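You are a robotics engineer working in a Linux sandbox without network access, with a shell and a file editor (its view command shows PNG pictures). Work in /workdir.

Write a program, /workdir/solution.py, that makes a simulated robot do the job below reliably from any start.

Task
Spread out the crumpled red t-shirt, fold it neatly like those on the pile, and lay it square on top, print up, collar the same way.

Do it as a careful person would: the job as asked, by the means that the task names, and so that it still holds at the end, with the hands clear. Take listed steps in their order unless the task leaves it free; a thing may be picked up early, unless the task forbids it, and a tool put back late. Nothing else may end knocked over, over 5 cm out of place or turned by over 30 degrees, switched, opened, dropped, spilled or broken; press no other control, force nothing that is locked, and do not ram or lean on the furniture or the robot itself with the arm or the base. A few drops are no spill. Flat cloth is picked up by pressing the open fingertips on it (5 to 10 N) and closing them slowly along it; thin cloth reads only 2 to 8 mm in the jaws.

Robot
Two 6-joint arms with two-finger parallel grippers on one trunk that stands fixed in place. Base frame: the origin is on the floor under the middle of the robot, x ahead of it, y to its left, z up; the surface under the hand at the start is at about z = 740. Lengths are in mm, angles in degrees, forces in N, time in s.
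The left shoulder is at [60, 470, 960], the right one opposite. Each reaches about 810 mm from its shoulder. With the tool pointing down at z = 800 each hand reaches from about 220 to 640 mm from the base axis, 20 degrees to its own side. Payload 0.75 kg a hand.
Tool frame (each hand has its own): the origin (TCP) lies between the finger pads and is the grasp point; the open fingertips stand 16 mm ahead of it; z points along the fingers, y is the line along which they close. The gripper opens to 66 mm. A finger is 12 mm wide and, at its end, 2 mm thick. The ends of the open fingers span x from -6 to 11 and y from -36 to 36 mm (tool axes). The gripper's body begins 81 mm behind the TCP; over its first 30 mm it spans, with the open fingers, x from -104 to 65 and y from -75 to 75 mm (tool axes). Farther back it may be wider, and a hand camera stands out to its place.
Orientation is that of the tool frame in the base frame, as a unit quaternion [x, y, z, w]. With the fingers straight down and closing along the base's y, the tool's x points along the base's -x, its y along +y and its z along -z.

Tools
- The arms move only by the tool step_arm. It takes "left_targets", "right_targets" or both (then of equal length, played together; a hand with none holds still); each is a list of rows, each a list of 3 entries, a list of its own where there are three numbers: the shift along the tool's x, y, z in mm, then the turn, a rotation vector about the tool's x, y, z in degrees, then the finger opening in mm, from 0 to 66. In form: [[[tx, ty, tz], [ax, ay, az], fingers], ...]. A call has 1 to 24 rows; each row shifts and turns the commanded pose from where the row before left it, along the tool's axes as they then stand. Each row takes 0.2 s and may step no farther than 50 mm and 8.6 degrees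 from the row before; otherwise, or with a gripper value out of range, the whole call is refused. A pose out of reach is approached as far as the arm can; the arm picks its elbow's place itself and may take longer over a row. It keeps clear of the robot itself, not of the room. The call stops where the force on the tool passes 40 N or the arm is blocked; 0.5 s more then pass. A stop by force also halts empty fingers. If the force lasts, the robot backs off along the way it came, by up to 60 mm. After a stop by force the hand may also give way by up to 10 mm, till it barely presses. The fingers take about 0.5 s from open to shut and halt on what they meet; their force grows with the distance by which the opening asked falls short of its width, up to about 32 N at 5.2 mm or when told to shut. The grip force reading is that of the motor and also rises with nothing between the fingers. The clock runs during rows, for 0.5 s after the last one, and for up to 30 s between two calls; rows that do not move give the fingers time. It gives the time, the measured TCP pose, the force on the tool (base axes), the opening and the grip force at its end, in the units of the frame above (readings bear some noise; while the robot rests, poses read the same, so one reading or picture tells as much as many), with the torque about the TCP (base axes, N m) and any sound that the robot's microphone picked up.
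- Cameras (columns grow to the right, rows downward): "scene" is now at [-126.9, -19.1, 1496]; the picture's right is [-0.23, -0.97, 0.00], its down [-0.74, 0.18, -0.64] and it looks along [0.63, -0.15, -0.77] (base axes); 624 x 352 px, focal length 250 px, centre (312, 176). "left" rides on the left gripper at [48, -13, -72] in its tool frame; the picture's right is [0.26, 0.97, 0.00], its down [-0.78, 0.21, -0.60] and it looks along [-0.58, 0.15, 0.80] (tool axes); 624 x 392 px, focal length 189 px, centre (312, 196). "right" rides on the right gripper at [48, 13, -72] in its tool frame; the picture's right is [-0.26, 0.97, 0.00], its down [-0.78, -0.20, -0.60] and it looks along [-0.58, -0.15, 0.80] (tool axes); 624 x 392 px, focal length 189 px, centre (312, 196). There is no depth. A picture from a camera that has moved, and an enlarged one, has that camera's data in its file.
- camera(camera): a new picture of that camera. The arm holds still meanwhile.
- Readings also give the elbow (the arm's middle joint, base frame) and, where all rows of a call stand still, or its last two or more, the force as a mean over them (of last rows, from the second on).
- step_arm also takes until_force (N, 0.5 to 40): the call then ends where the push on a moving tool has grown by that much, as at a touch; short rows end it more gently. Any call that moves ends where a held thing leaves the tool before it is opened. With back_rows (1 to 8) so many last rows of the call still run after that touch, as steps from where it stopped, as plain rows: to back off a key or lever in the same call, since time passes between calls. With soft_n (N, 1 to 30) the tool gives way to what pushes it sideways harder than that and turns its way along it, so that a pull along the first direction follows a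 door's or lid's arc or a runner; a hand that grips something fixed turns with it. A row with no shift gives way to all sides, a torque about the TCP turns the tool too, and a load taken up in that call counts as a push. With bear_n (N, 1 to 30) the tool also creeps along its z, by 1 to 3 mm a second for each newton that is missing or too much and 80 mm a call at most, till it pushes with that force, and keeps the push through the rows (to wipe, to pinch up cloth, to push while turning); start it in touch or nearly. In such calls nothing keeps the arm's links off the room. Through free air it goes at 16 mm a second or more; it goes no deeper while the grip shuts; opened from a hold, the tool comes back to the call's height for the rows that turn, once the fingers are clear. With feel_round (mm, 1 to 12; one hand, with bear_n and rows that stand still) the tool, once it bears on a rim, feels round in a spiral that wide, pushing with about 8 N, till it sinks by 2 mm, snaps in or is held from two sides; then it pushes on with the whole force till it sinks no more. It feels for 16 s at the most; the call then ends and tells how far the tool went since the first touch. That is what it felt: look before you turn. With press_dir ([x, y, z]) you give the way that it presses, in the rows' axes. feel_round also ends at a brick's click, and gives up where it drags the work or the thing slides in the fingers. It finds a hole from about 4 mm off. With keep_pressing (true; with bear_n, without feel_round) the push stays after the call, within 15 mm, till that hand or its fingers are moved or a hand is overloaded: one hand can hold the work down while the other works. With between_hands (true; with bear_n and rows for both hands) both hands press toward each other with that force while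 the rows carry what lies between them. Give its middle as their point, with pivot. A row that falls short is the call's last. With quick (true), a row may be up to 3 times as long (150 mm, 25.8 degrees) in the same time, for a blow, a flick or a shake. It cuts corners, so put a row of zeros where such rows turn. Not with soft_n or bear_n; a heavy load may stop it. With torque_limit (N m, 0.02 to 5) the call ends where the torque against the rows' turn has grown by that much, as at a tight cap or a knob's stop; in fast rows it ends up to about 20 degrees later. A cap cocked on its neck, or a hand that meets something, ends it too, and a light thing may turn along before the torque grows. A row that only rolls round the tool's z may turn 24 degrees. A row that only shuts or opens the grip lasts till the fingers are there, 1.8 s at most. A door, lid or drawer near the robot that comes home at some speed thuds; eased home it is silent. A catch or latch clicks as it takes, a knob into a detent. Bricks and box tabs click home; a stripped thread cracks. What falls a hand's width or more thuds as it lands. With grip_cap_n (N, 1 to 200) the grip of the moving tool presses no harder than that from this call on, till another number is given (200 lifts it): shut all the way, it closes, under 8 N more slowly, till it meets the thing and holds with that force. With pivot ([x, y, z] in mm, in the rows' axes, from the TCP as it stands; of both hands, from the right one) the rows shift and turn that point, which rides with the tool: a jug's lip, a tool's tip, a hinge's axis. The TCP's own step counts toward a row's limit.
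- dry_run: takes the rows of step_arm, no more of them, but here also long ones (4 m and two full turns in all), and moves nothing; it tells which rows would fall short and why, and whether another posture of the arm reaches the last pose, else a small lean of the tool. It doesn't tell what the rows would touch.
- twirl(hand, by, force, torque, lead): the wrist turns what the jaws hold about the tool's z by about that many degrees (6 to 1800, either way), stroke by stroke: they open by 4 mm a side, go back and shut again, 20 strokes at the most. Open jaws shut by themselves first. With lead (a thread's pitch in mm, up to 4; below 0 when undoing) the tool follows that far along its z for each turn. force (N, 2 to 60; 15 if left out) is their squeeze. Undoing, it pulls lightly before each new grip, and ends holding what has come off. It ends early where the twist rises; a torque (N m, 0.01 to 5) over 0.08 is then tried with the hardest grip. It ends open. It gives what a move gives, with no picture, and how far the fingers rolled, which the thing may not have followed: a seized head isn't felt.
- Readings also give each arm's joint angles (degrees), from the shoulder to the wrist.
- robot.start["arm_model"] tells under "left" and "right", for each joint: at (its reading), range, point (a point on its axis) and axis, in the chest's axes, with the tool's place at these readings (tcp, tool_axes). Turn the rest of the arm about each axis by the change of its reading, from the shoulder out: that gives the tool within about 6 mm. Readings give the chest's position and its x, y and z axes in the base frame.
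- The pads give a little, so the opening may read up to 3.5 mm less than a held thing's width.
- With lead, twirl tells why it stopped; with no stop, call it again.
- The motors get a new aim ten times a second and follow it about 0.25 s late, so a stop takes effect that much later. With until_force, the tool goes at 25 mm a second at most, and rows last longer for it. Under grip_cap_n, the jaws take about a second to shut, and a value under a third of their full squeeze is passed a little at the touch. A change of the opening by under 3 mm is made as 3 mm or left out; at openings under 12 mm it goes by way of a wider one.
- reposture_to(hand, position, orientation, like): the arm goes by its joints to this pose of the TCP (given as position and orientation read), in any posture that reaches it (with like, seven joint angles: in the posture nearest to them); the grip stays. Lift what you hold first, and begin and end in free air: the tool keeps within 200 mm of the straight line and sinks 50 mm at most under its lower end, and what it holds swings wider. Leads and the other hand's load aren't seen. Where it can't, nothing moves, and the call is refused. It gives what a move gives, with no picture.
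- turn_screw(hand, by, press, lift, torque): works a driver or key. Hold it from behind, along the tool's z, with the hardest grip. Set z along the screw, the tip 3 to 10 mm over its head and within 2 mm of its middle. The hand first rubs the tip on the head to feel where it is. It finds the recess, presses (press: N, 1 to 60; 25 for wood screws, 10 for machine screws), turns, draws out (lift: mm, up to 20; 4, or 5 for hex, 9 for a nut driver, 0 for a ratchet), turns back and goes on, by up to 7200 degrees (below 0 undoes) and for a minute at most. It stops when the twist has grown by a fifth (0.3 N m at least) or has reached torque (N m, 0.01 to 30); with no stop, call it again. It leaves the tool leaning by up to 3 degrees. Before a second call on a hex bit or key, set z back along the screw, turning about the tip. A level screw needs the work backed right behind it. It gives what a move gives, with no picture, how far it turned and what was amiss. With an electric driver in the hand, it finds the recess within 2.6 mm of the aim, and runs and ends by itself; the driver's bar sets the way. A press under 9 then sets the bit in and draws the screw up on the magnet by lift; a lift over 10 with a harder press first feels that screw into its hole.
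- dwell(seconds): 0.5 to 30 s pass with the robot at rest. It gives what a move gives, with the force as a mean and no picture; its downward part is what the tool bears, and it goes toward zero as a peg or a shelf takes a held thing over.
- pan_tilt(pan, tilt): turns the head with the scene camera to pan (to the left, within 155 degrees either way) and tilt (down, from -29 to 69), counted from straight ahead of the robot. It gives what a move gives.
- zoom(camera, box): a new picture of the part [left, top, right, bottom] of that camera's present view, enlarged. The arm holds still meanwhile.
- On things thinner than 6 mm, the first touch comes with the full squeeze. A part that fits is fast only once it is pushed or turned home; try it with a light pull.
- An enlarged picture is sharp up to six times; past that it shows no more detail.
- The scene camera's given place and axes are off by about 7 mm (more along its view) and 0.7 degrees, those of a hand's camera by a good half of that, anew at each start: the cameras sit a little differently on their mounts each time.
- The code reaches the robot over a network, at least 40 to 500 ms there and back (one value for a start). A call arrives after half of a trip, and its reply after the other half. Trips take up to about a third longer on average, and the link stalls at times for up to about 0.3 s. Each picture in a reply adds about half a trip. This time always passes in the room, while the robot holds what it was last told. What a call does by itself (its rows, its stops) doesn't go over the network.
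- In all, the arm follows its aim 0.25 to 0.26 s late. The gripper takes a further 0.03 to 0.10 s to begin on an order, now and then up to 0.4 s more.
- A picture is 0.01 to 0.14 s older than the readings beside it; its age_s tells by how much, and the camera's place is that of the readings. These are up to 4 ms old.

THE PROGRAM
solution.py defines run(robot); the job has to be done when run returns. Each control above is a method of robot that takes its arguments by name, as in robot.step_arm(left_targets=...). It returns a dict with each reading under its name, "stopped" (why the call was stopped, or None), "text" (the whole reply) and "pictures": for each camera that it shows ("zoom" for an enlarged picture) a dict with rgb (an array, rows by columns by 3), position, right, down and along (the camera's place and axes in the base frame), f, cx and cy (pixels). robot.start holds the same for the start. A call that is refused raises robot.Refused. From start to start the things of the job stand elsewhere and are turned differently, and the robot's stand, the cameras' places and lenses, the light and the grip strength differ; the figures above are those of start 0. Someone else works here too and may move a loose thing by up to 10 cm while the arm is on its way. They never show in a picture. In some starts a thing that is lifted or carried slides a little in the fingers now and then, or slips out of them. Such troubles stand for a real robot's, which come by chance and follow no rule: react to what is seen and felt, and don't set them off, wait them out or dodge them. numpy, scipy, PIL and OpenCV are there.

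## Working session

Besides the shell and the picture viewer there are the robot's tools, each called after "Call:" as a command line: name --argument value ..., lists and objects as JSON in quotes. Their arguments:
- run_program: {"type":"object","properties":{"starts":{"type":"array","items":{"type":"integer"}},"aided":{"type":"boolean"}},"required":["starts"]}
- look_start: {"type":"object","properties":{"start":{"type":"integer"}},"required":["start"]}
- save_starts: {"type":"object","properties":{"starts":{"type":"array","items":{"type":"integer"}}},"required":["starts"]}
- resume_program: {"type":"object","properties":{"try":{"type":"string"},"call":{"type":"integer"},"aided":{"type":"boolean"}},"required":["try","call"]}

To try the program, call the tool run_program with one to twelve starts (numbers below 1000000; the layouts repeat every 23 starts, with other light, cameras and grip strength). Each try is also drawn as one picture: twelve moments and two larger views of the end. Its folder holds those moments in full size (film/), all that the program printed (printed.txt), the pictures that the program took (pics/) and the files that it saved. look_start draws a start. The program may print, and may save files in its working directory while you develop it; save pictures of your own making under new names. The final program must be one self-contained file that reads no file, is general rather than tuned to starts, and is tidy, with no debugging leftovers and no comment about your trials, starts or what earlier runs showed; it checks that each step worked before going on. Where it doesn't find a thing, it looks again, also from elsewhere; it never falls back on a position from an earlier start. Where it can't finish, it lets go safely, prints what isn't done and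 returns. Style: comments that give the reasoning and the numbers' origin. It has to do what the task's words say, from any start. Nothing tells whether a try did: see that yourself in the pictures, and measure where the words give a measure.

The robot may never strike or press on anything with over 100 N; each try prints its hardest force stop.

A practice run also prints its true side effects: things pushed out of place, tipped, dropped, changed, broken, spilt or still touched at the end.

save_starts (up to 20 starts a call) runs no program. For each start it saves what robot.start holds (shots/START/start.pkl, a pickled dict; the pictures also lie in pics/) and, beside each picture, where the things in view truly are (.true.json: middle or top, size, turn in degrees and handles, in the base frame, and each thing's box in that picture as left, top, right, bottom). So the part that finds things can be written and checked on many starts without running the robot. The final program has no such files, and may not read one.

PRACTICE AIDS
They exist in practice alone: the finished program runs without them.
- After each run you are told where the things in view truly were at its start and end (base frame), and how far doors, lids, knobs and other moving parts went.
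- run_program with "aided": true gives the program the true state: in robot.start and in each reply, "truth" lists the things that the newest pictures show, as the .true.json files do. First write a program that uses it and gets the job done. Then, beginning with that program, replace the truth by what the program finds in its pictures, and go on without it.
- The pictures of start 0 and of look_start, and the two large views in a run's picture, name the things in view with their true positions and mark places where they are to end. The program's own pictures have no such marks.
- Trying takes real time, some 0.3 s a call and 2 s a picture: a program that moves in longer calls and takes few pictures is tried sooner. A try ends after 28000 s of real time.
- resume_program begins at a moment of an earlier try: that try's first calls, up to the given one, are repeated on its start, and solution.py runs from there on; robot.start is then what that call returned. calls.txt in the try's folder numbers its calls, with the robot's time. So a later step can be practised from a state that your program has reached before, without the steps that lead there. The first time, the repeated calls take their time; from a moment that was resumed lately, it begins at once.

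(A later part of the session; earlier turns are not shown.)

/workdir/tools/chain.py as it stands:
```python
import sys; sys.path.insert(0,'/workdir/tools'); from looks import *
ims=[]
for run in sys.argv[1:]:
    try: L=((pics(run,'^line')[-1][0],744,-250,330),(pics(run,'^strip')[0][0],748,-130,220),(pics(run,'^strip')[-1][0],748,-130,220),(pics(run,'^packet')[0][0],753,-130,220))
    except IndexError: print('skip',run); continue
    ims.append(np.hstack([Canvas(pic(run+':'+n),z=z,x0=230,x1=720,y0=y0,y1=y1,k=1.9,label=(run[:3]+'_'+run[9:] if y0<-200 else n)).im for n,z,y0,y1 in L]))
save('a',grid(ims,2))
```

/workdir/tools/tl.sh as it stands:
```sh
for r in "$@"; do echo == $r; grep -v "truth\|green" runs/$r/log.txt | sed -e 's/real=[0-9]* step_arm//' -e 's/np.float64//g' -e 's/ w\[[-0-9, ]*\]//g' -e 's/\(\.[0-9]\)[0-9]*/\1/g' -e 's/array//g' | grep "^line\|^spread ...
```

```bash
cd /workdir; sed -n 420,840p src/c_job.py; cat src/dev_log.py; cat exp/real.py exp/full.py build.sh final.sh
```

```text
            if on_table(hand, inside):
                return inside
        raise Setback('the shirt is out of reach')

    def sharpest_corner(self, sight):
        """A hand and the point for it to pinch: folds are round, so a sharp corner is likely the shirt's own."""
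        edge, blunt = sight.corners()
        # The pile hides the table for 60 mm behind it, and the fingers need room beside it.
        free = (abs(self.pile.local(edge) - [0, 25]) > NEAT_SIZE / 2 + [35, 60]).any(1) & (edge[:, 0] > self.near)
        for spot in self.gathered:
            free &= np.linalg.norm(edge - spot, axis=1) > 80
        for hand in HANDS if edge[:, 1].mean() > -130 else HANDS[::-1]:
            for index in np.argsort(blunt + np.linalg.norm(edge - SHOULDER[hand][:2], axis=1) / 8000)[:len(edge) // 2]:
                point = edge[index] + 16 * sight.inward(edge[index])
                if free[index] and on_table(hand, point):
                    return hand, point
        raise Setback('the shirt is out of reach')

    def take_lowest_end(self, hand):
        """Hang the shirt from this hand, lower it sideways so that its lowest end trails, and pinch that with the other.

        Gives whether it hung as long as it does from a corner.
        """
        side, other = SIDE[hand], OTHER[hand]
        x, y = max(365, self.near + 110), 10 - 85 * side
        top = TABLE + 560                # the diagonal is 520 long, so from here all hangs free
        for lowering in range(2):
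            self.carry({hand: in_air(hand, self.arms.tip(hand) + [0, 0, 150])}, {hand: in_air(hand, [x, y, top])})
            # The way is shallow where the end touches down, or it would roll under.
            self.carry(*({hand: in_air(hand, [x, y + side * on, top - down])} for on, down in ((50, 25), (170, 85), (265, 190))))
            sight = self.glance()
            edge, blunt = sight.corners()
            trail = np.where(edge[:, 0] < x + 135, 265 + side * (y - edge[:, 1]), 0)
            LOG('trail', trail.max())  #DEV
            if trail.max() > 135:
                break
            top -= min(195 - trail.max(), 120)       # it hangs shorter, and has to be lowered from further down
        # Of that end a sharp corner is taken, and rather on the far side, where the hanging part is not in the way.
        corner = edge[np.argmax(np.where(trail > trail.max() - 100, trail + 0.6 * edge[:, 0] - 700 * blunt, -np.inf))]
        self.pinch({other: on_table(other, corner + 19 * sight.inward(corner))}, sight, 40)
        return lowering == 0 and trail.max() > 165

    def shake_out(self, sight, hand, point):
        self.gathered.append(point)
        self.pinch({hand: on_table(hand, point)}, sight)
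        self.lay_by_diagonal(hand)

    def lay_by_diagonal(self, hand):
        """Lay the shirt, which this hand holds, out by a diagonal.

        Hung from a corner, its lowest end is the opposite one. Hung from any other point, the lowest end is
        some corner at least, and the hands change over.
        """
        self.gathered.clear()
        for changes_left in (2, 1, 0):
            if self.take_lowest_end(hand) or not changes_left:
                break
            self.carry({hand: in_air(hand, vec(self.arms.tip(hand)[:2], TABLE + 140))})
            self.let_go(hand)
            hand = OTHER[hand]
        y = self.middle + 30
        span = self.stretch(y)
        # The shirt now hangs 300 deep. Laid away from the robot, its neck trails and comes to lie print down.
        self.carry(*(pair(x, y, TABLE + up, span) for x, up in ((325, 365), (355, 335), (580, 85), (620, 25))))
        self.gathered += [self.arms.tip(each)[:2] for each in HANDS]
        self.let_go(*HANDS)

    def stretch(self, y):
        """Raise both hands and part them till the cloth between them is nearly straight; gives their distance."""
        x = 520
        span = np.linalg.norm(self.arms.tip(LEFT) - self.arms.tip(RIGHT))
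        self.carry(pair(450, y, 1090, span - 20), pair(x, y, 1140, span))
        zs, ys = np.meshgrid(np.arange(1220, 700, -CELL), np.arange(-300, 420, CELL), indexing='ij')
        for _ in range(2):
            upright = self.zoom([x, -250, TABLE], [x, 380, 1200]).sample(np.dstack([np.full_like(ys, x), ys, zs]))
            mask = largest(opened(is_red(upright), 1))
            between = (abs(ys[0] - y) < span / 8) & mask.any(0)
            if not between.any():
                raise Setback('the shirt is not seen hanging')
            sag = np.mean([self.arms.tip(hand)[2] for hand in HANDS]) - np.median(zs[mask.argmax(0), 0][between])
            slack = 8 * max(sag, 0) ** 2 / (3 * span)     # a parabola's length beyond its chord
            LOG('span', span, 'sag', sag, 'slack', slack)  #DEV
            if slack < 12 or span >= 490:
                break
            span = min(span + 0.9 * slack, 490)
            self.carry(pair(x, y, 1140, span))
        return span

    @staticmethod
    def shoulder_goals(sight, seams):
        """Each hand's goal at a shoulder, closing along the shirt."""
        up = bearing(seams[LEFT] - seams[RIGHT]) + 90
        return {hand: on_table(hand, sight.within(seams[hand] + (GRIP_V - SEAM[1]) * direction(up), 15), up + 90 * SIDE[hand])
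                for hand in HANDS}

    def lay_by_shoulders(self, sight, seams, flat):
        """Hang the shirt from its shoulders and lay it toward the robot, so that the hem trails flat."""
        goals = self.shoulder_goals(sight, seams)
        self.pinch(goals, sight, 34)
        self.gathered.clear()
        span = np.linalg.norm(goals[LEFT].tip - goals[RIGHT].tip) + 12 if flat else 2 * GRIP_U + 8
        for hand in HANDS:
            # A shoulder alone is under 7.5 thick; else a ridge has been caught too, and those end short of the neck.
            if self.arms.thickness(hand) > 8:
                LOG('thick hold', hand)  #DEV
                self.arms.move({hand: Goal(self.arms.asked[hand].tip + [0, 0, 6], gap=34)})
                goals[hand] = self.shoulder_goals(sight, {**seams, hand: sight.walk(seams[hand], 24 * SIDE[hand])})[hand]
                self.pinch({hand: goals[hand]}, sight, 30)
                span -= 14
        end = max(self.near + 50, 304)       # the collar stands 55 beyond the pinches and has to land on the table

        def at(ahead, up, lean=0):
            hands = pair(end + ahead, self.middle, TABLE + up, span, square=True)
            return {hand: goal._replace(rot=attitude(-90 * SIDE[hand], lean, 180)) if lean else goal for hand, goal in hands.items()}

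        self.carry({hand: Goal(goal.tip + [20, 0, 120]) for hand, goal in goals.items()}, at(150, GRIP_V + 52))
        SNAP(self, (400, -250, 740), (500, 380, 1200))  #DEV
        # Turning back without a pause swings the hem out behind, so that it does not roll under as it lands.
        # At the end the fingers point at the robot, which holds the collar up till it is let go.
        self.carry(at(GRIP_V, GRIP_V + 24), at(GRIP_V - 50, GRIP_V - 41), at(150, 135, 5), at(60, 50, 25), at(20, 24, 32), at(0, 15, 32))
        SNAP(self, *WORK_BOX)  #DEV
        self.let_go(*HANDS)

    # ------------------------------------------------------------ folding

    def look_at_spread(self):
        sight = self.find_shirt()
        if sight.lies_beside(self.flat):
            raise Spoilt('the spread shirt has been moved')
        return sight

    def turn_corners(self):
        """Turn the hem's corners over. If they lay flat, folding the sleeves would drag them into pleats."""
        line = self.line
        for _ in range(3):
            sight, paths = self.look_at_spread(), {}
            for hand in HANDS:
                sign = -SIDE[hand]       # the line heads for the robot, so the left hand's side is that of negative u
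                width = sign * line.local(sight.edge(line.place(0, 42), sign * line.axes[0]))[0]
                if width > 132:
                    # The end is the pinch's mirror image, less the 35 mm that the jaws gather. It lies a little
                    # toward the collar, which leaves the side seam the slack that the sleeve will take up.
                    paths[hand] = [self.reached_along(hand, line, sign * u, v) for u, v in ((width - 14, 32), (2 * FOLD + 35 - 141, 42))]
            LOG('corners', {h: line.local(np.array(p)).round().tolist() for h, p in paths.items()})  #DEV
            if not paths:
                return
            self.pinch({hand: on_table(hand, path[0], line.heading + 180) for hand, path in paths.items()}, sight, 34)
            for hand, path in paths.items():     # in turns, as the hands' rails would meet over the middle
                self.turn_over(hand, *path, 42, 14)
                self.wipe_off({hand: 28 * SIDE[hand] * line.axes[0]})
        raise Spoilt('the corners of the hem do not stay turned over')

    @staticmethod
    def reached_along(hand, line, u, v):
        """The place at u and v of the middle line's frame, moved toward the robot as far as the hand's reach asks."""
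        places = line.place(u, v + np.arange(0, 80, 4))
        return next((place for place in places if on_table(hand, place)), places[-1])

    def fold_sleeves(self):
        for hand in HANDS:
            self.fold_sleeve(hand)

    def fold_sleeve(self, hand):
        """Carry the sleeve's tip across the back till its shoulder is folded at FOLD; the side comes along."""
        sight, line, sign = self.look_at_spread(), self.line, -SIDE[hand]
        outward = sign * line.axes[0]
        edge = line.local(outline(sight.mask)) * [sign, 1]
        u, v = edge[np.argmax(edge @ [1, 0.15])] - [20, 3]
        if u < 140:              # folded already, before a setback
            return
        begin = line.place(sign * u, v)
        self.pinch({hand: on_table(hand, begin, line.heading + 180)}, sight, 40)
        if v > 280:              # a sleeve that has merely swung about its seam straightens half way as it is carried
            straight = SEAM + unit(SLEEVE_TIP - SEAM) * min(np.hypot(u - SEAM[0], v - SEAM[1]), 116) - [10, 9]
            u, v = (vec(u, v) + straight) / 2
        # The tip's mirror image, less the 25 mm that the jaws gather and 15 more, since a fold cannot be let out
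        # again; 12 toward the collar keeps the side straight.
        end = line.place(sign * (2 * FOLD + 40 - u), v + 12)
        lowest = 17 if hand == LEFT else 23      # any lower, the fingers drag the layers beneath along
        # Flatter than a half circle, so that the flap never gets taut and pulls at the rest.
        self.turn_over(hand, begin, end, 0.34 * np.linalg.norm(end - begin), lowest + 20)
        sight = self.glance(TABLE + 8)
        across, shoulder = (sign * line.local(sight.sides(line, range(330, 385, 10)))[:, 0])[::-sign]
        armpit = max(sign * line.local(sight.edge(line.place(0, v), outward))[0] for v in range(215, 265, 10))
        if armpit < shoulder - 35:       # hidden by the arm
            armpit = shoulder
        # The first fold pulls the whole shirt 4 mm its way; the second has to give the right width.
        wanted = FOLD - 4 if hand == LEFT else across + 2 * FOLD
        # A fold follows its tip half way. Toward the collar the tip pulls at the armpit, else at the shoulder.
        excess = np.clip(vec(shoulder, armpit - 3) - wanted, -4, 32)
        shift = -(excess @ [1.2, 0.8]) * outward + np.clip(excess @ [-1.6, 1.6], -28, 12) * line.axes[1]
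        LOG('fold at', across, shoulder, armpit, 'shift', (shift @ line.axes.T).round(), 'more', excess @ [1.2, 0.8])  #DEV
        place = self.arms.asked[hand].tip[:2]
        self.carry({hand: Goal(vec(place + 0.75 * shift, TABLE + lowest + 14))},
                   {hand: Goal(vec(place + shift, TABLE + lowest))}, step=25)
        self.wipe_off({hand: -38 * outward})

    def look_at_strip(self):
        """The shirt with its sides folded in, and its outline in the frame of its middle line."""
        sight = self.find_shirt(TABLE + 8)
        top, low = (sight.sides(self.line, vs).mean(0) for vs in ((300, 330, 360), (100, 140, 180)))
        # A hem that flares unevenly feigns a turn of up to 4 degrees.
        turn = wrap(bearing(top - low) - self.line.heading)
        heading = self.line.heading + turn - np.clip(turn, -4, 4)
        self.line = Frame(sight.edge(top - 230 * direction(heading), -direction(heading)), heading)
        edge = self.line.local(outline(sight.mask))
        strip(sight, self.line); LOG('strip', self.line.origin.round(), round(self.line.heading, 1), 'length', edge[:, 1].max().round(), 'top', abs(edge[edge[:, 1] > 200, 0]).max().round(), 'all', abs(edge[:, 0]).max().round())  #DEV
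        if edge[:, 1].max() < 360 or abs(edge[edge[:, 1] > 200, 0]).max() > 125:
            raise Spoilt('the sides are not folded in')
        return sight, edge

    def tuck_sides(self):
        """Where a side between hem and sleeve is still too wide, draw its flap further in."""
        sight, edge = self.look_at_strip()
        for hand, allowed in ((LEFT, 103), (RIGHT, 103), (LEFT, 108), (RIGHT, 108)):
            line, sign, low = self.line, -SIDE[hand], edge[edge[:, 1] < 200]
            width, v = low[np.argmax(sign * low[:, 0])] * [sign, 1]
            LOG('side', hand, width, v)  #DEV
            if width > allowed:
                # The flap may be narrow, so it is taken by its fold and closing along it; that follows after 12 mm.
                path = [self.reached_along(hand, line, sign * u, max(v, 42)) for u in (width - 13, FOLD + 4 - 13 - 12)]
                self.pinch({hand: on_table(hand, path[0], line.heading + 90 * SIDE[hand])}, sight, 30)
                self.turn_over(hand, *path, 30, 14)
                self.wipe_off({hand: vec(0, 0)})
                sight, edge = self.look_at_strip()

    def fold_in_half(self):
        """Bring the shoulders over the hem, and so far beyond it that the packet is as long as those on the pile."""
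        sight, edge = self.look_at_strip()
        self.demand(abs(edge[:, 0]).max() < 118, 'the sides are not folded in neatly')
        line = self.line
        # Pinch 16 mm inside each corner of the shoulders, clear of the stiff neckband.
        points = {hand: sight.edge(side + 16 * SIDE[hand] * line.axes[0], line.axes[1]) - 16 * line.axes[1]
                  for hand, side in zip(HANDS, sight.sides(line, range(335, 375, 8))[::-1])}
        # The fingers close across the corner, and point at the robot so far that the rails clear its plate.
        short = max(max(250, self.near + 12) - min(point[0] for point in points.values()), 0)
        points = {hand: point - short * line.axes[1] for hand, point in points.items()}
        self.pinch({hand: on_table(hand, points[hand], line.heading + 55 * SIDE[hand], 28) for hand in HANDS}, sight, 35, thick=14)
        span = np.linalg.norm(points[LEFT] - points[RIGHT])
        here = Frame((points[LEFT] + points[RIGHT]) / 2, line.heading + 180)
        # The hem has to come to x = 568 for the hands to reach past it; lifting alone draws it in by 30.
        back = np.clip(line.origin[0] - 598, 0, here.origin[0] - 210)
        lifted = Frame(here.place(0, -back), here.heading)
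        self.carry(facing(here, span - 12, -0.3 * back, TABLE + 80, 120), facing(lifted, span - 14, 0, TABLE + 125, 112))
        sight = self.glance(TABLE + 6)
        # What still lies on the table has swung after the hands, and the top half is laid along it.
        far = here.local(line.origin)[1] - back - 30
        there = Frame(sight.sides(here, far - vec(60, 75, 90)).mean(0), here.heading)
        hem = np.mean([there.local(sight.edge(there.place(u, 0), there.axes[1]))[1] for u in (-55, 0, 55)])
        # The top half gets half of what the shoulders pass the hem by; the bend and the hem's sliding along take 10.
        end = hem + 2 * (NEAT_SIZE[1] - 10) - LENGTH - short
        LOG('length', 'back', back, 'hem', there.place(0, hem), 'end', there.place(0, end), 'heading', here.heading, there.heading)  #DEV
        # Lower than 110 the sleeves drag and bunch up; much higher they swing out sideways. The way down is an
        # arc about the fold, since a top half that still slid forward would take the bottom half along.
        for ahead, up, yaw in ((0.75 * (end - there.local(lifted.origin)[1]), 118, 102), (170, 126, 88), (66, 122, 74), (34, 85, 66), (13, 50, 60), (0, 21, 60)):
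            self.steer(facing(there, span - 2, end - ahead, TABLE + up, yaw))
        self.wipe_off({hand: 38 * there.axes[1] + 6 * SIDE[hand] * there.axes[0] for hand in HANDS})
        self.hem_half = self.look_at_packet()[1].local(outline(sight.mask))

    # ------------------------------------------------------------ onto the pile

    def look_at_packet(self):
        sight = self.find_shirt(TABLE + 13)
        packet, size = fit_box(sight.mask, self.line.heading + 180, 3)
        LOG('packet', packet.origin.round(), round(packet.heading, 1), size.round(), 'out', sticks_out(sight.mask, packet, size), 'print', area(sight.printed))  #DEV
        if abs(size - SEEN_SIZE).max() > 55 or area(sight.printed) < 1500:
            raise Spoilt('the shirt is not folded in half')
        self.demand(is_neat(sight, packet, size, DOUBT), 'the packet is not neat')
        return sight, packet, size

    def fetch_pile(self):
        """Slide the pile to where the left hand reaches it, but leave room for the right hand between it and the packet."""
        packet = self.look_at_packet()[1]
        self.look_at_pile()
        reached = np.interp(self.pile.origin[0], [400, 460], [-238, -215])
        self.bring_pile(min(np.clip(packet.origin[1] - 262, reached, -215), packet.origin[1] - NEAT_SIZE[0] - 48))

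    def lay_on_pile(self):
        """Carry the packet by both sides of its open end, through all layers, and lay it away from the robot."""
        if self.laid:
            return
        sight, packet, size = self.look_at_packet()
        # The hem lies hidden under the shoulders, and the pinches stay 32 short of it.
        u, v = self.hem_half.T
        grip = np.clip(min(v[abs(u - each) < 10].max(initial=0) for each in (-45, 45)) - 32, 0, size[1] / 2 - 45)
        tail = size[1] / 2 + grip
        outermost, tops = (abs(packet.local(sight.sides(packet, at + vec(-6, 0, 6)))[:, 0]) for at in (grip, size[1] / 2 - 30))
        begins, ends = {}, {}
        for hand, outer, top in zip(HANDS, outermost, tops):
            # The outer finger, 33 from the jaws' middle, lands on the table 8 beside both halves and scoops them up;
            # the jaws meet 38 inside the narrower one.
            narrower = (SIDE[hand] * u)[(abs(v - grip) < 6) & (SIDE[hand] * u > 0)].min(initial=top + 4)
            begins[hand] = SIDE[hand] * (outer + 8 - 33)
            ends[hand] = SIDE[hand] * np.clip(narrower - 38, 42, outer - 38)
        shape = packet.local(outline(sight.mask))[::2]
        LOG('tail', tail, 'grip', packet.place(0, grip), 'tops', tops, 'outer', outermost, 'begins', begins, 'ends', ends)  #DEV
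        # Tilted by only 12 degrees at first, the inner finger presses on the packet and keeps its sides from sliding away.
        self.scoop(astride(packet, begins, grip, TABLE, tilts=(12, 12)), astride(packet, ends, grip, TABLE), sight)
        us = {hand: packet.local(self.arms.tip(hand)[:2])[0] for hand in HANDS}
        clear = PILE_TOP + tail + 40
        self.carry(*(astride(packet, us, grip - back, z, 8) for back, z in ((10, TABLE + 70), (60, TABLE + 150), (90, clear))), step=30)
        pile = self.pile = find_pile(self.zoom(*PILE_BOX)) or self.pile
        aim = Frame(pile.place(5, 0), pile.heading - 2)      # the left hand leans more for reach, which swings the tail right
        LOG('pile at', self.pile.origin.round(), round(self.pile.heading))  #DEV
        path = (0.97, clear), (0.92, PILE_TOP + tail), (0.45, PILE_TOP + 0.7 * tail), (0.06, PILE_TOP + 50), (0, PILE_TOP + 18)
        # The tail does not lie out fully, so the packet comes out 8 shorter.
        wanted = Frame(pile.place(0, 4), pile.heading)
        # Over so short a span, a few mm of error in the hands turn the packet by several degrees. So its tail is
        # looked at before the hands let go, and if it is off, it is lifted and laid again with a corrected aim.
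        for trial in range(3):
            ways = [astride(aim, us, grip - 3 - back * tail, z, 6 * back) for back, z in path]
            self.steer(*ways, step=30)
            lies = self.glance(PILE_TOP + 12, PILE_BOX).locate(shape[shape[:, 1] < grip - 45], pile) or wanted
            miss = abs(wanted.local(lies.place(*CORNERS.T)) - CORNERS).max()
            LOG('trial', trial, pile.local(lies.origin).round(), round(wrap(lies.heading - pile.heading), 1), 'miss', miss, 'at', [vec(pile.local(self.arms.tip(h)[:2]), self.arms.tip(h)[2] - PILE_TOP).round() for h in HANDS], 'grip', grip)  #DEV
            if miss < 14 + 3 * trial or trial == 2:
                break
            self.carry(*ways[-2::-1], step=30)
            # The tail swings with the hands and overdoes their turn, so that is corrected by two thirds only.
            aim = aim.carried(lies, Frame(wanted.origin, wanted.heading + wrap(lies.heading - wanted.heading) / 3))
        self.laid = True
        # The hands lag above their goals now and will sag below them as they part; the fingers must not drag the pile then.
        self.arms.move({hand: Goal(vec(self.arms.asked[hand].tip[:2], max(self.arms.tip(hand)[2], PILE_TOP + 18) + 4 * self.arms.give(hand)))
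                        for hand in HANDS})
        self.wipe_off({hand: 45 * SIDE[hand] * pile.axes[0] for hand in HANDS}, 38, rise=7)

    def look_on_pile(self):
        sight = self.find_shirt(PILE_TOP + 12, PILE_BOX)
        return sight, *fit_box(sight.mask, self.pile.heading, 3)

    def amiss_on_pile(self, doubt=0):
        """What is wrong with the shirt on the pile by the task's measures, if anything."""
        sight, packet, size = self.look_on_pile()
        self.riding = self.riding or packet
        u, v = self.pile.local(outline(sight.mask)).T
        far = self.pile.local(packet.place(0, size[1] / 2))[1]
        edges = vec(u.max(), -u.min(), far, -v.min()) - np.repeat(SEEN_SIZE / 2, 2)
        LOG('on pile', self.pile.local(packet.origin).round(), round(wrap(packet.heading - self.pile.heading), 1), size.round(), 'out', sticks_out(sight.mask, packet, size), 'edges', edges.round())  #DEV
        if abs(edges).max() > 25 + doubt or abs(wrap(packet.heading - self.pile.heading)) > 10:
            return 'the shirt does not lie square on the pile'
        if not is_neat(sight, packet, size, doubt):
            return 'the shirt on the pile is not folded neatly'
        return None

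    def check_on_pile(self):
        amiss = self.amiss_on_pile(DOUBT)
        self.demand(amiss is None, amiss)

    # ------------------------------------------------------------ the whole

    def aloft(self):
        """The hands that are shut and higher than any fold takes them."""
        return [hand for hand in HANDS if self.arms.asked[hand].gap == 0 and self.arms.tip(hand)[2] > TABLE + 135]

    def set_down(self):
        """Lower what is still held onto the middle of the table, and clear the hands."""
        arms, holding = self.arms, self.aloft()
        empty = [hand for hand in HANDS if hand not in holding]
        if empty:
            self.let_go(*empty)
        if holding:
            span = np.linalg.norm(arms.tip(LEFT) - arms.tip(RIGHT)) * (len(holding) - 1)
            high = max(TABLE + 250, *(arms.tip(hand)[2] for hand in holding))
            for x, z in ((400, high), (480, TABLE + 200), (self.near + 110, TABLE + 40)):
                tips = {hand: vec(x, self.middle + 30 + SIDE[hand] * span / 2, z) for hand in holding}
                # Two hands stay turned as they are, which keeps them clear of each other.
                arms.move({hand: Goal(tip) if span else in_air(hand, tip) for hand, tip in tips.items()})
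            self.let_go(*holding)

    def attempt(self, step):
        """Run a step; after a setback, clear the hands and give the setback."""
        try:
            step()
            return None
        except (Setback, self.robot.Refused) as setback:
            print('%s: %s' % (step.__name__, setback))
            LOG('SETBACK', step.__name__, setback)  #DEV
            for _ in range(2):
                with suppress(Setback, self.robot.Refused):
                    self.set_down()
                    return setback
            for hand in HANDS:
                self.arms.unwind(hand)
            return setback

    def finish(self):
        """Put the pile back in its place and say how the job stands."""
        amiss = self.amiss_on_pile() if self.laid else 'the shirt is not folded and on the pile'
        if not self.laid:
            with suppress(Setback):
                self.look_at_pile()
        self.move_pile(self.home, 16, 28)
        amiss = amiss or self.amiss_on_pile()
        print('Not done: %s.' % amiss if amiss else 'The shirt lies folded on the pile.')
        if np.linalg.norm(self.pile.origin - self.home.origin) > 50:
            print('Not done: the pile is not back in its place.')

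    def do(self):
        steps = [self.prepare, self.spread_out, self.turn_corners, self.fold_sleeves, self.tuck_sides, self.fold_in_half,
                 self.fetch_pile, self.lay_on_pile, self.check_on_pile]
        stage = setbacks = 0
        while stage < len(steps) and setbacks < 10 and self.arms.reading['clock'] < PATIENCE:
            setback = self.attempt(steps[stage])
            setbacks += setback is not None
            if setback is None:
                stage += 1
            elif isinstance(setback, Spoilt):
                stage, self.restarts = 1, self.restarts + (stage > 1)
        if self.home is None or (self.attempt(self.finish) and self.attempt(self.finish)):
            print('Not done: the job could not be finished.')


def run(robot):
    Job(robot).do()


# ---- dev logging
import time as _time, pickle as _pickle, os as _os
_T=[_time.time()]
def LOG(*a):
    with open('log.txt','a') as f: print(*a,file=f)
class Spy:
    def __init__(s,robot): s.r=robot; s.start=robot.start; s.Refused=robot.Refused; s.n=0; s.clock=robot.start['clock']; s.limit=s.clock+320; s.truth(robot.start)
    def truth(s,r):
        for t in r.get('truth') or []:
            if 'own_corners' in t: s.shirt=t; LOG('     truth',np.array(t['own_corners']).astype(int).tolist(),'neck',np.array(t['neck']).astype(int).tolist(),'open',t['lies_open'],'top',t['top_z'],'centre',t['centre'],'corners',np.array(t['corners']).astype(int).tolist())
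        P=[(np.array(t['centre']).astype(int).tolist(),t['yaw']) for t in sorted(r.get('truth') or [],key=lambda t:-t['centre'][2]) if t['name'].startswith('folded')]
        if P and P!=s.__dict__.get('pile'): s.pile=P; LOG('     green',*P)
    def __getattr__(s,name):
        def call(**kw):
            import sys
            if s.clock>s.limit: raise SystemError('dev time limit')
            r=getattr(s.r,name)(**kw); s.n+=1; s.clock=r.get('clock') or s.clock
            fr=sys._getframe(1); who=[]
            while fr and len(who)<2:
                if fr.f_code.co_name not in('play','move','run','<module>'): who.append(fr.f_code.co_name)
                fr=fr.f_back
            line=f"{s.n} t={r.get('clock','')} real={_time.time()-_T[0]:.0f} {name} {'<'.join(who)}"; _T[0]=_time.time()
            if name=='step_arm':
                for h in HANDS:
                    if h+'_targets' in kw:
                        tip=np.array(r[h+'_position'])+Rot.from_quat(r[h+'_orientation']).apply(TIP)
                        line+=f" | {h[0]} {tip.round().astype(int).tolist()} F{np.round(r[h+'_contact_force']).astype(int).tolist()} gap {r[h+'_finger_gap']}/{r[h+'_grip_force']:.0f} w{np.round(r[h+'_joint angles'][4:]).astype(int).tolist()}"
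                extra=[l for l in r['text'].split('\n') if not l.startswith(('left_','right_','chest','head','clock','stops so far','left joints','right joints'))]
                if extra or r['stopped']: line+=f"\n    !! {r['stopped']} {extra}"
            LOG(line); s.truth(r); return r
        return call
def dump(j): _pickle.dump(dict(fix=j.fix.as_rotvec(),pile=(j.pile.origin,j.pile.heading),near=j.near,middle=j.middle,view=j.view.__dict__),open('state.pkl','wb'))
def restore(robot,run):
    import glob
    d=_pickle.load(open(glob.glob('/workdir/runs/'+run+'*/state.pkl')[0],'rb')); j=Job(robot)
    j.fix=Rot.from_rotvec(d['fix']); j.home=j.pile=Frame(*d['pile']); j.near=d['near']; j.middle=d['middle']; j.view=Picture.__new__(Picture); j.view.__dict__=d['view']
    dump(j); return j
def variant():
    import fcntl
    with open('/workdir/exp/queue','r+') as f:
        fcntl.flock(f,fcntl.LOCK_EX); L=f.read().strip().split('\n'); f.seek(0); f.truncate(); f.write('\n'.join(L[1:]+L[:1])+'\n')
    LOG('variant',L[0]); print(L[0]); return eval('dict('+L[0]+')')
def SNAP(j,low=(200,-520,740),high=(620,200,1050)): j.zoom(low,high)
def strip(s,f,vs=range(20,420,55)): LOG('   widths',[(v,)+tuple(round(f.local(s.edge(f.place(0,v),sg*f.axes[0]))[0]) for sg in(-1,1)) for v in vs])
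def HOVER(j,goals):
    for h,g in goals.items():
        j.robot.camera(camera=h); LOG('hover',h,g.tip.round(1).tolist(),j.arms.tip(h).round(1).tolist())
def run(robot):
    robot=Spy(robot); robot.limit+=260; j=Job(robot)
    try: j.do()
    except SystemError as e: print(e)
def run(robot):
    robot=Spy(robot); robot.limit+=30; j=Job(robot); j.restarts=2
    try: j.do()
    except SystemError as e: print(e)
#!/bin/bash
cd /workdir; cat src/[a-c]_*.py src/dev_log.py exp/$1.py > solution.py; python -m py_compile solution.py
#!/bin/bash
cd /workdir; cat src/[a-c]_*.py | grep -v '#DEV$' > solution.py; python -m py_compile solution.py
```

```bash
cd /workdir; python tools/chain.py 059_start85 059_start89; bash tools/tl.sh 059_start85 059_start89
```

```text
== 059_start85
pile at [ 318. -344.] 2
spread None area 0.3 print 0.0
spread {'left': ([424., -35.]), 'right': ([ 576., -156.])} area 0.5 print 0.0
line [691.  62.] -176.3 shown [434. 317. 302. 197.] amiss [11.4  3.7 -8.5  1.6]
fold at -165.4 79.3 72.0 shift [-6. -2.] more -6.3
fold at -71.0 114.9 90.9 shift [-14. -28.] more 13.5
   widths [(20, -81, 66), (75, -80, 91), (130, -86, 122), (185, -87, 92), (240, -87, 74), (295, -84, 85), (350, -84, 83), (405, -83, 77)]
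   widths [(20, -80, 57), (75, -81, 70), (130, -87, 99), (185, -88, 97), (240, -88, 85), (295, -85, 88), (350, -85, 84), (405, -85, 75)]
length back 75.4 hem [576.6  27.5] end [599.5  29.0] heading 3.6 3.6
105 t=158.5  wipe<wipe_off | l [632, 108, 768] F[-1, 1, -4] gap 23.8/0 | r [646, -43, 795] F[-18, -10, 4] gap 24.3/0
packet [507.  30.] 16.7 [198. 207.] out 21.5 print 3452.0
packet [507.  30.] 16.7 [198. 207.] out 21.5 print 3500.0
pile at [ 318. -344.] 2
pile at [ 309. -231.] 10
packet [507.  30.] 16.7 [198. 207.] out 22.1 print 3492.0
tail 135.2 grip [537.0  39.3] tops [81. 98.] outer [97. 98.] begins {'left': (71.9), 'right': (-73.0)} ends {'left': (42.0), 'right': (-42.0)}
119 t=185.3  hover<scoop | l [519, 108, 791] F[-4, 3, 3] gap 65.9/0 | r [559, -35, 785] F[-16, -13, 2] gap 66.1/0
scooped [(6.1, 5.3), (7.7, 25.4)]
pile at [ 310. -231.] 10
trial 0 [-37. -31.] -21.0 miss 84.3 at [([39., 31., 24.]), ([-39.,  29.,  18.])] grip 31.7
trial 1 [32.  9.] 16.5 miss 68.3 at [([89., 45., 25.]), ([13., 64., 20.])] grip 31.7
trial 2 [-1.  3.] 7.5 miss 16.2 at [([48., 51., 26.]), ([-29.,  52.,  20.])] grip 31.7
148 t=222.8  wipe<wipe_off | l [341, -126, 858] F[4, -13, -3] gap 38.0/0 | r [372, -297, 860] F[-1, 1, -7] gap 37.6/0
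on pile [-18.   9.] -12.0 [196. 214.] out 13.6 edges [ 7. 19.  7. -5.]
pile at [ 328. -367.] 16
pile at [ 316. -335.] 15
== 059_start89
pile at [ 461. -284.] 2
pile at [ 457. -328.] 0
spread None area 0.3 print 0.0
spread {'left': ([395.,  -7.]), 'right': ([ 554., -156.])} area 0.5 print 0.0
line [684.  45.] -171.2 shown [415. 292. 302. 225.] amiss [-23.3   8.8  -7.9  -6.2]
fold at -164.0 78.9 84.9 shift [-4.  5.] more -3.6
fold at -78.4 91.0 86.0 shift [ 6. -2.] more -6.2
   widths [(20, -93, 74), (75, -90, 84), (130, -90, 79), (185, -87, 79), (240, -87, 84), (295, -87, 86), (350, -82, 90), (405, -61, 65)]
   widths [(20, -94, 73), (75, -91, 83), (130, -89, 79), (185, -87, 78), (240, -87, 84), (295, -88, 86), (350, -82, 89), (405, -61, 65)]
length back 88.7 hem [554.3   32.7] end [577.0  36.2] heading 8.7 8.7
101 t=153.3  wipe<wipe_off | l [606, 118, 778] F[-7, 4, -3] gap 24.5/0 | r [626, -34, 780] F[-8, -5, 0] gap 23.7/0
packet [483.  16.] 20.8 [201. 221.] out 6.4 print 3296.0
packet [484.  16.] 20.8 [201. 221.] out 6.4 print 3276.0
pile at [ 458. -332.] 2
pile at [ 434. -217.] 5
packet [484.  16.] 20.8 [201. 221.] out 7.1 print 3268.0
tail 140.3 grip [511.6  26.8] tops [101. 102.] outer [105. 100.] begins {'left': (80.0), 'right': (-75.0)} ends {'left': (54.2), 'right': (-45.3)}
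115 t=179.4  hover<scoop | l [486, 103, 790] F[2, -2, 3] gap 65.4/0 | r [538, -46, 794] F[2, 2, 2] gap 65.8/0
    !! stopped in row 6 (left hand): the force on the tool passed its limit at 40 N (the readings are from after the stop); the commanded pose is now the measured on
scooped [(7.2, 17.8), (7.8, 13.5)]
pile at [ 430. -218.] 9
trial 0 [-3.  2.] 0.0 miss 3.4 at [([65., 30., 25.]), ([-54.,  27.,  18.])] grip 29.7
130 t=201.1  wipe<wipe_off | l [439, -98, 865] F[11, -16, -2] gap 37.9/0 | r [472, -314, 862] F[-1, 1, -5] gap 38.4/0
on pile [-3. -3.] -2.5 [210. 210.] out 14.7 edges [20. 18. -6.  8.]
pile at [ 450. -292.] 6
on pile [-3. -3.] -2.5 [212. 211.] out 18.3 edges [25. 18. -5.  8.]
```

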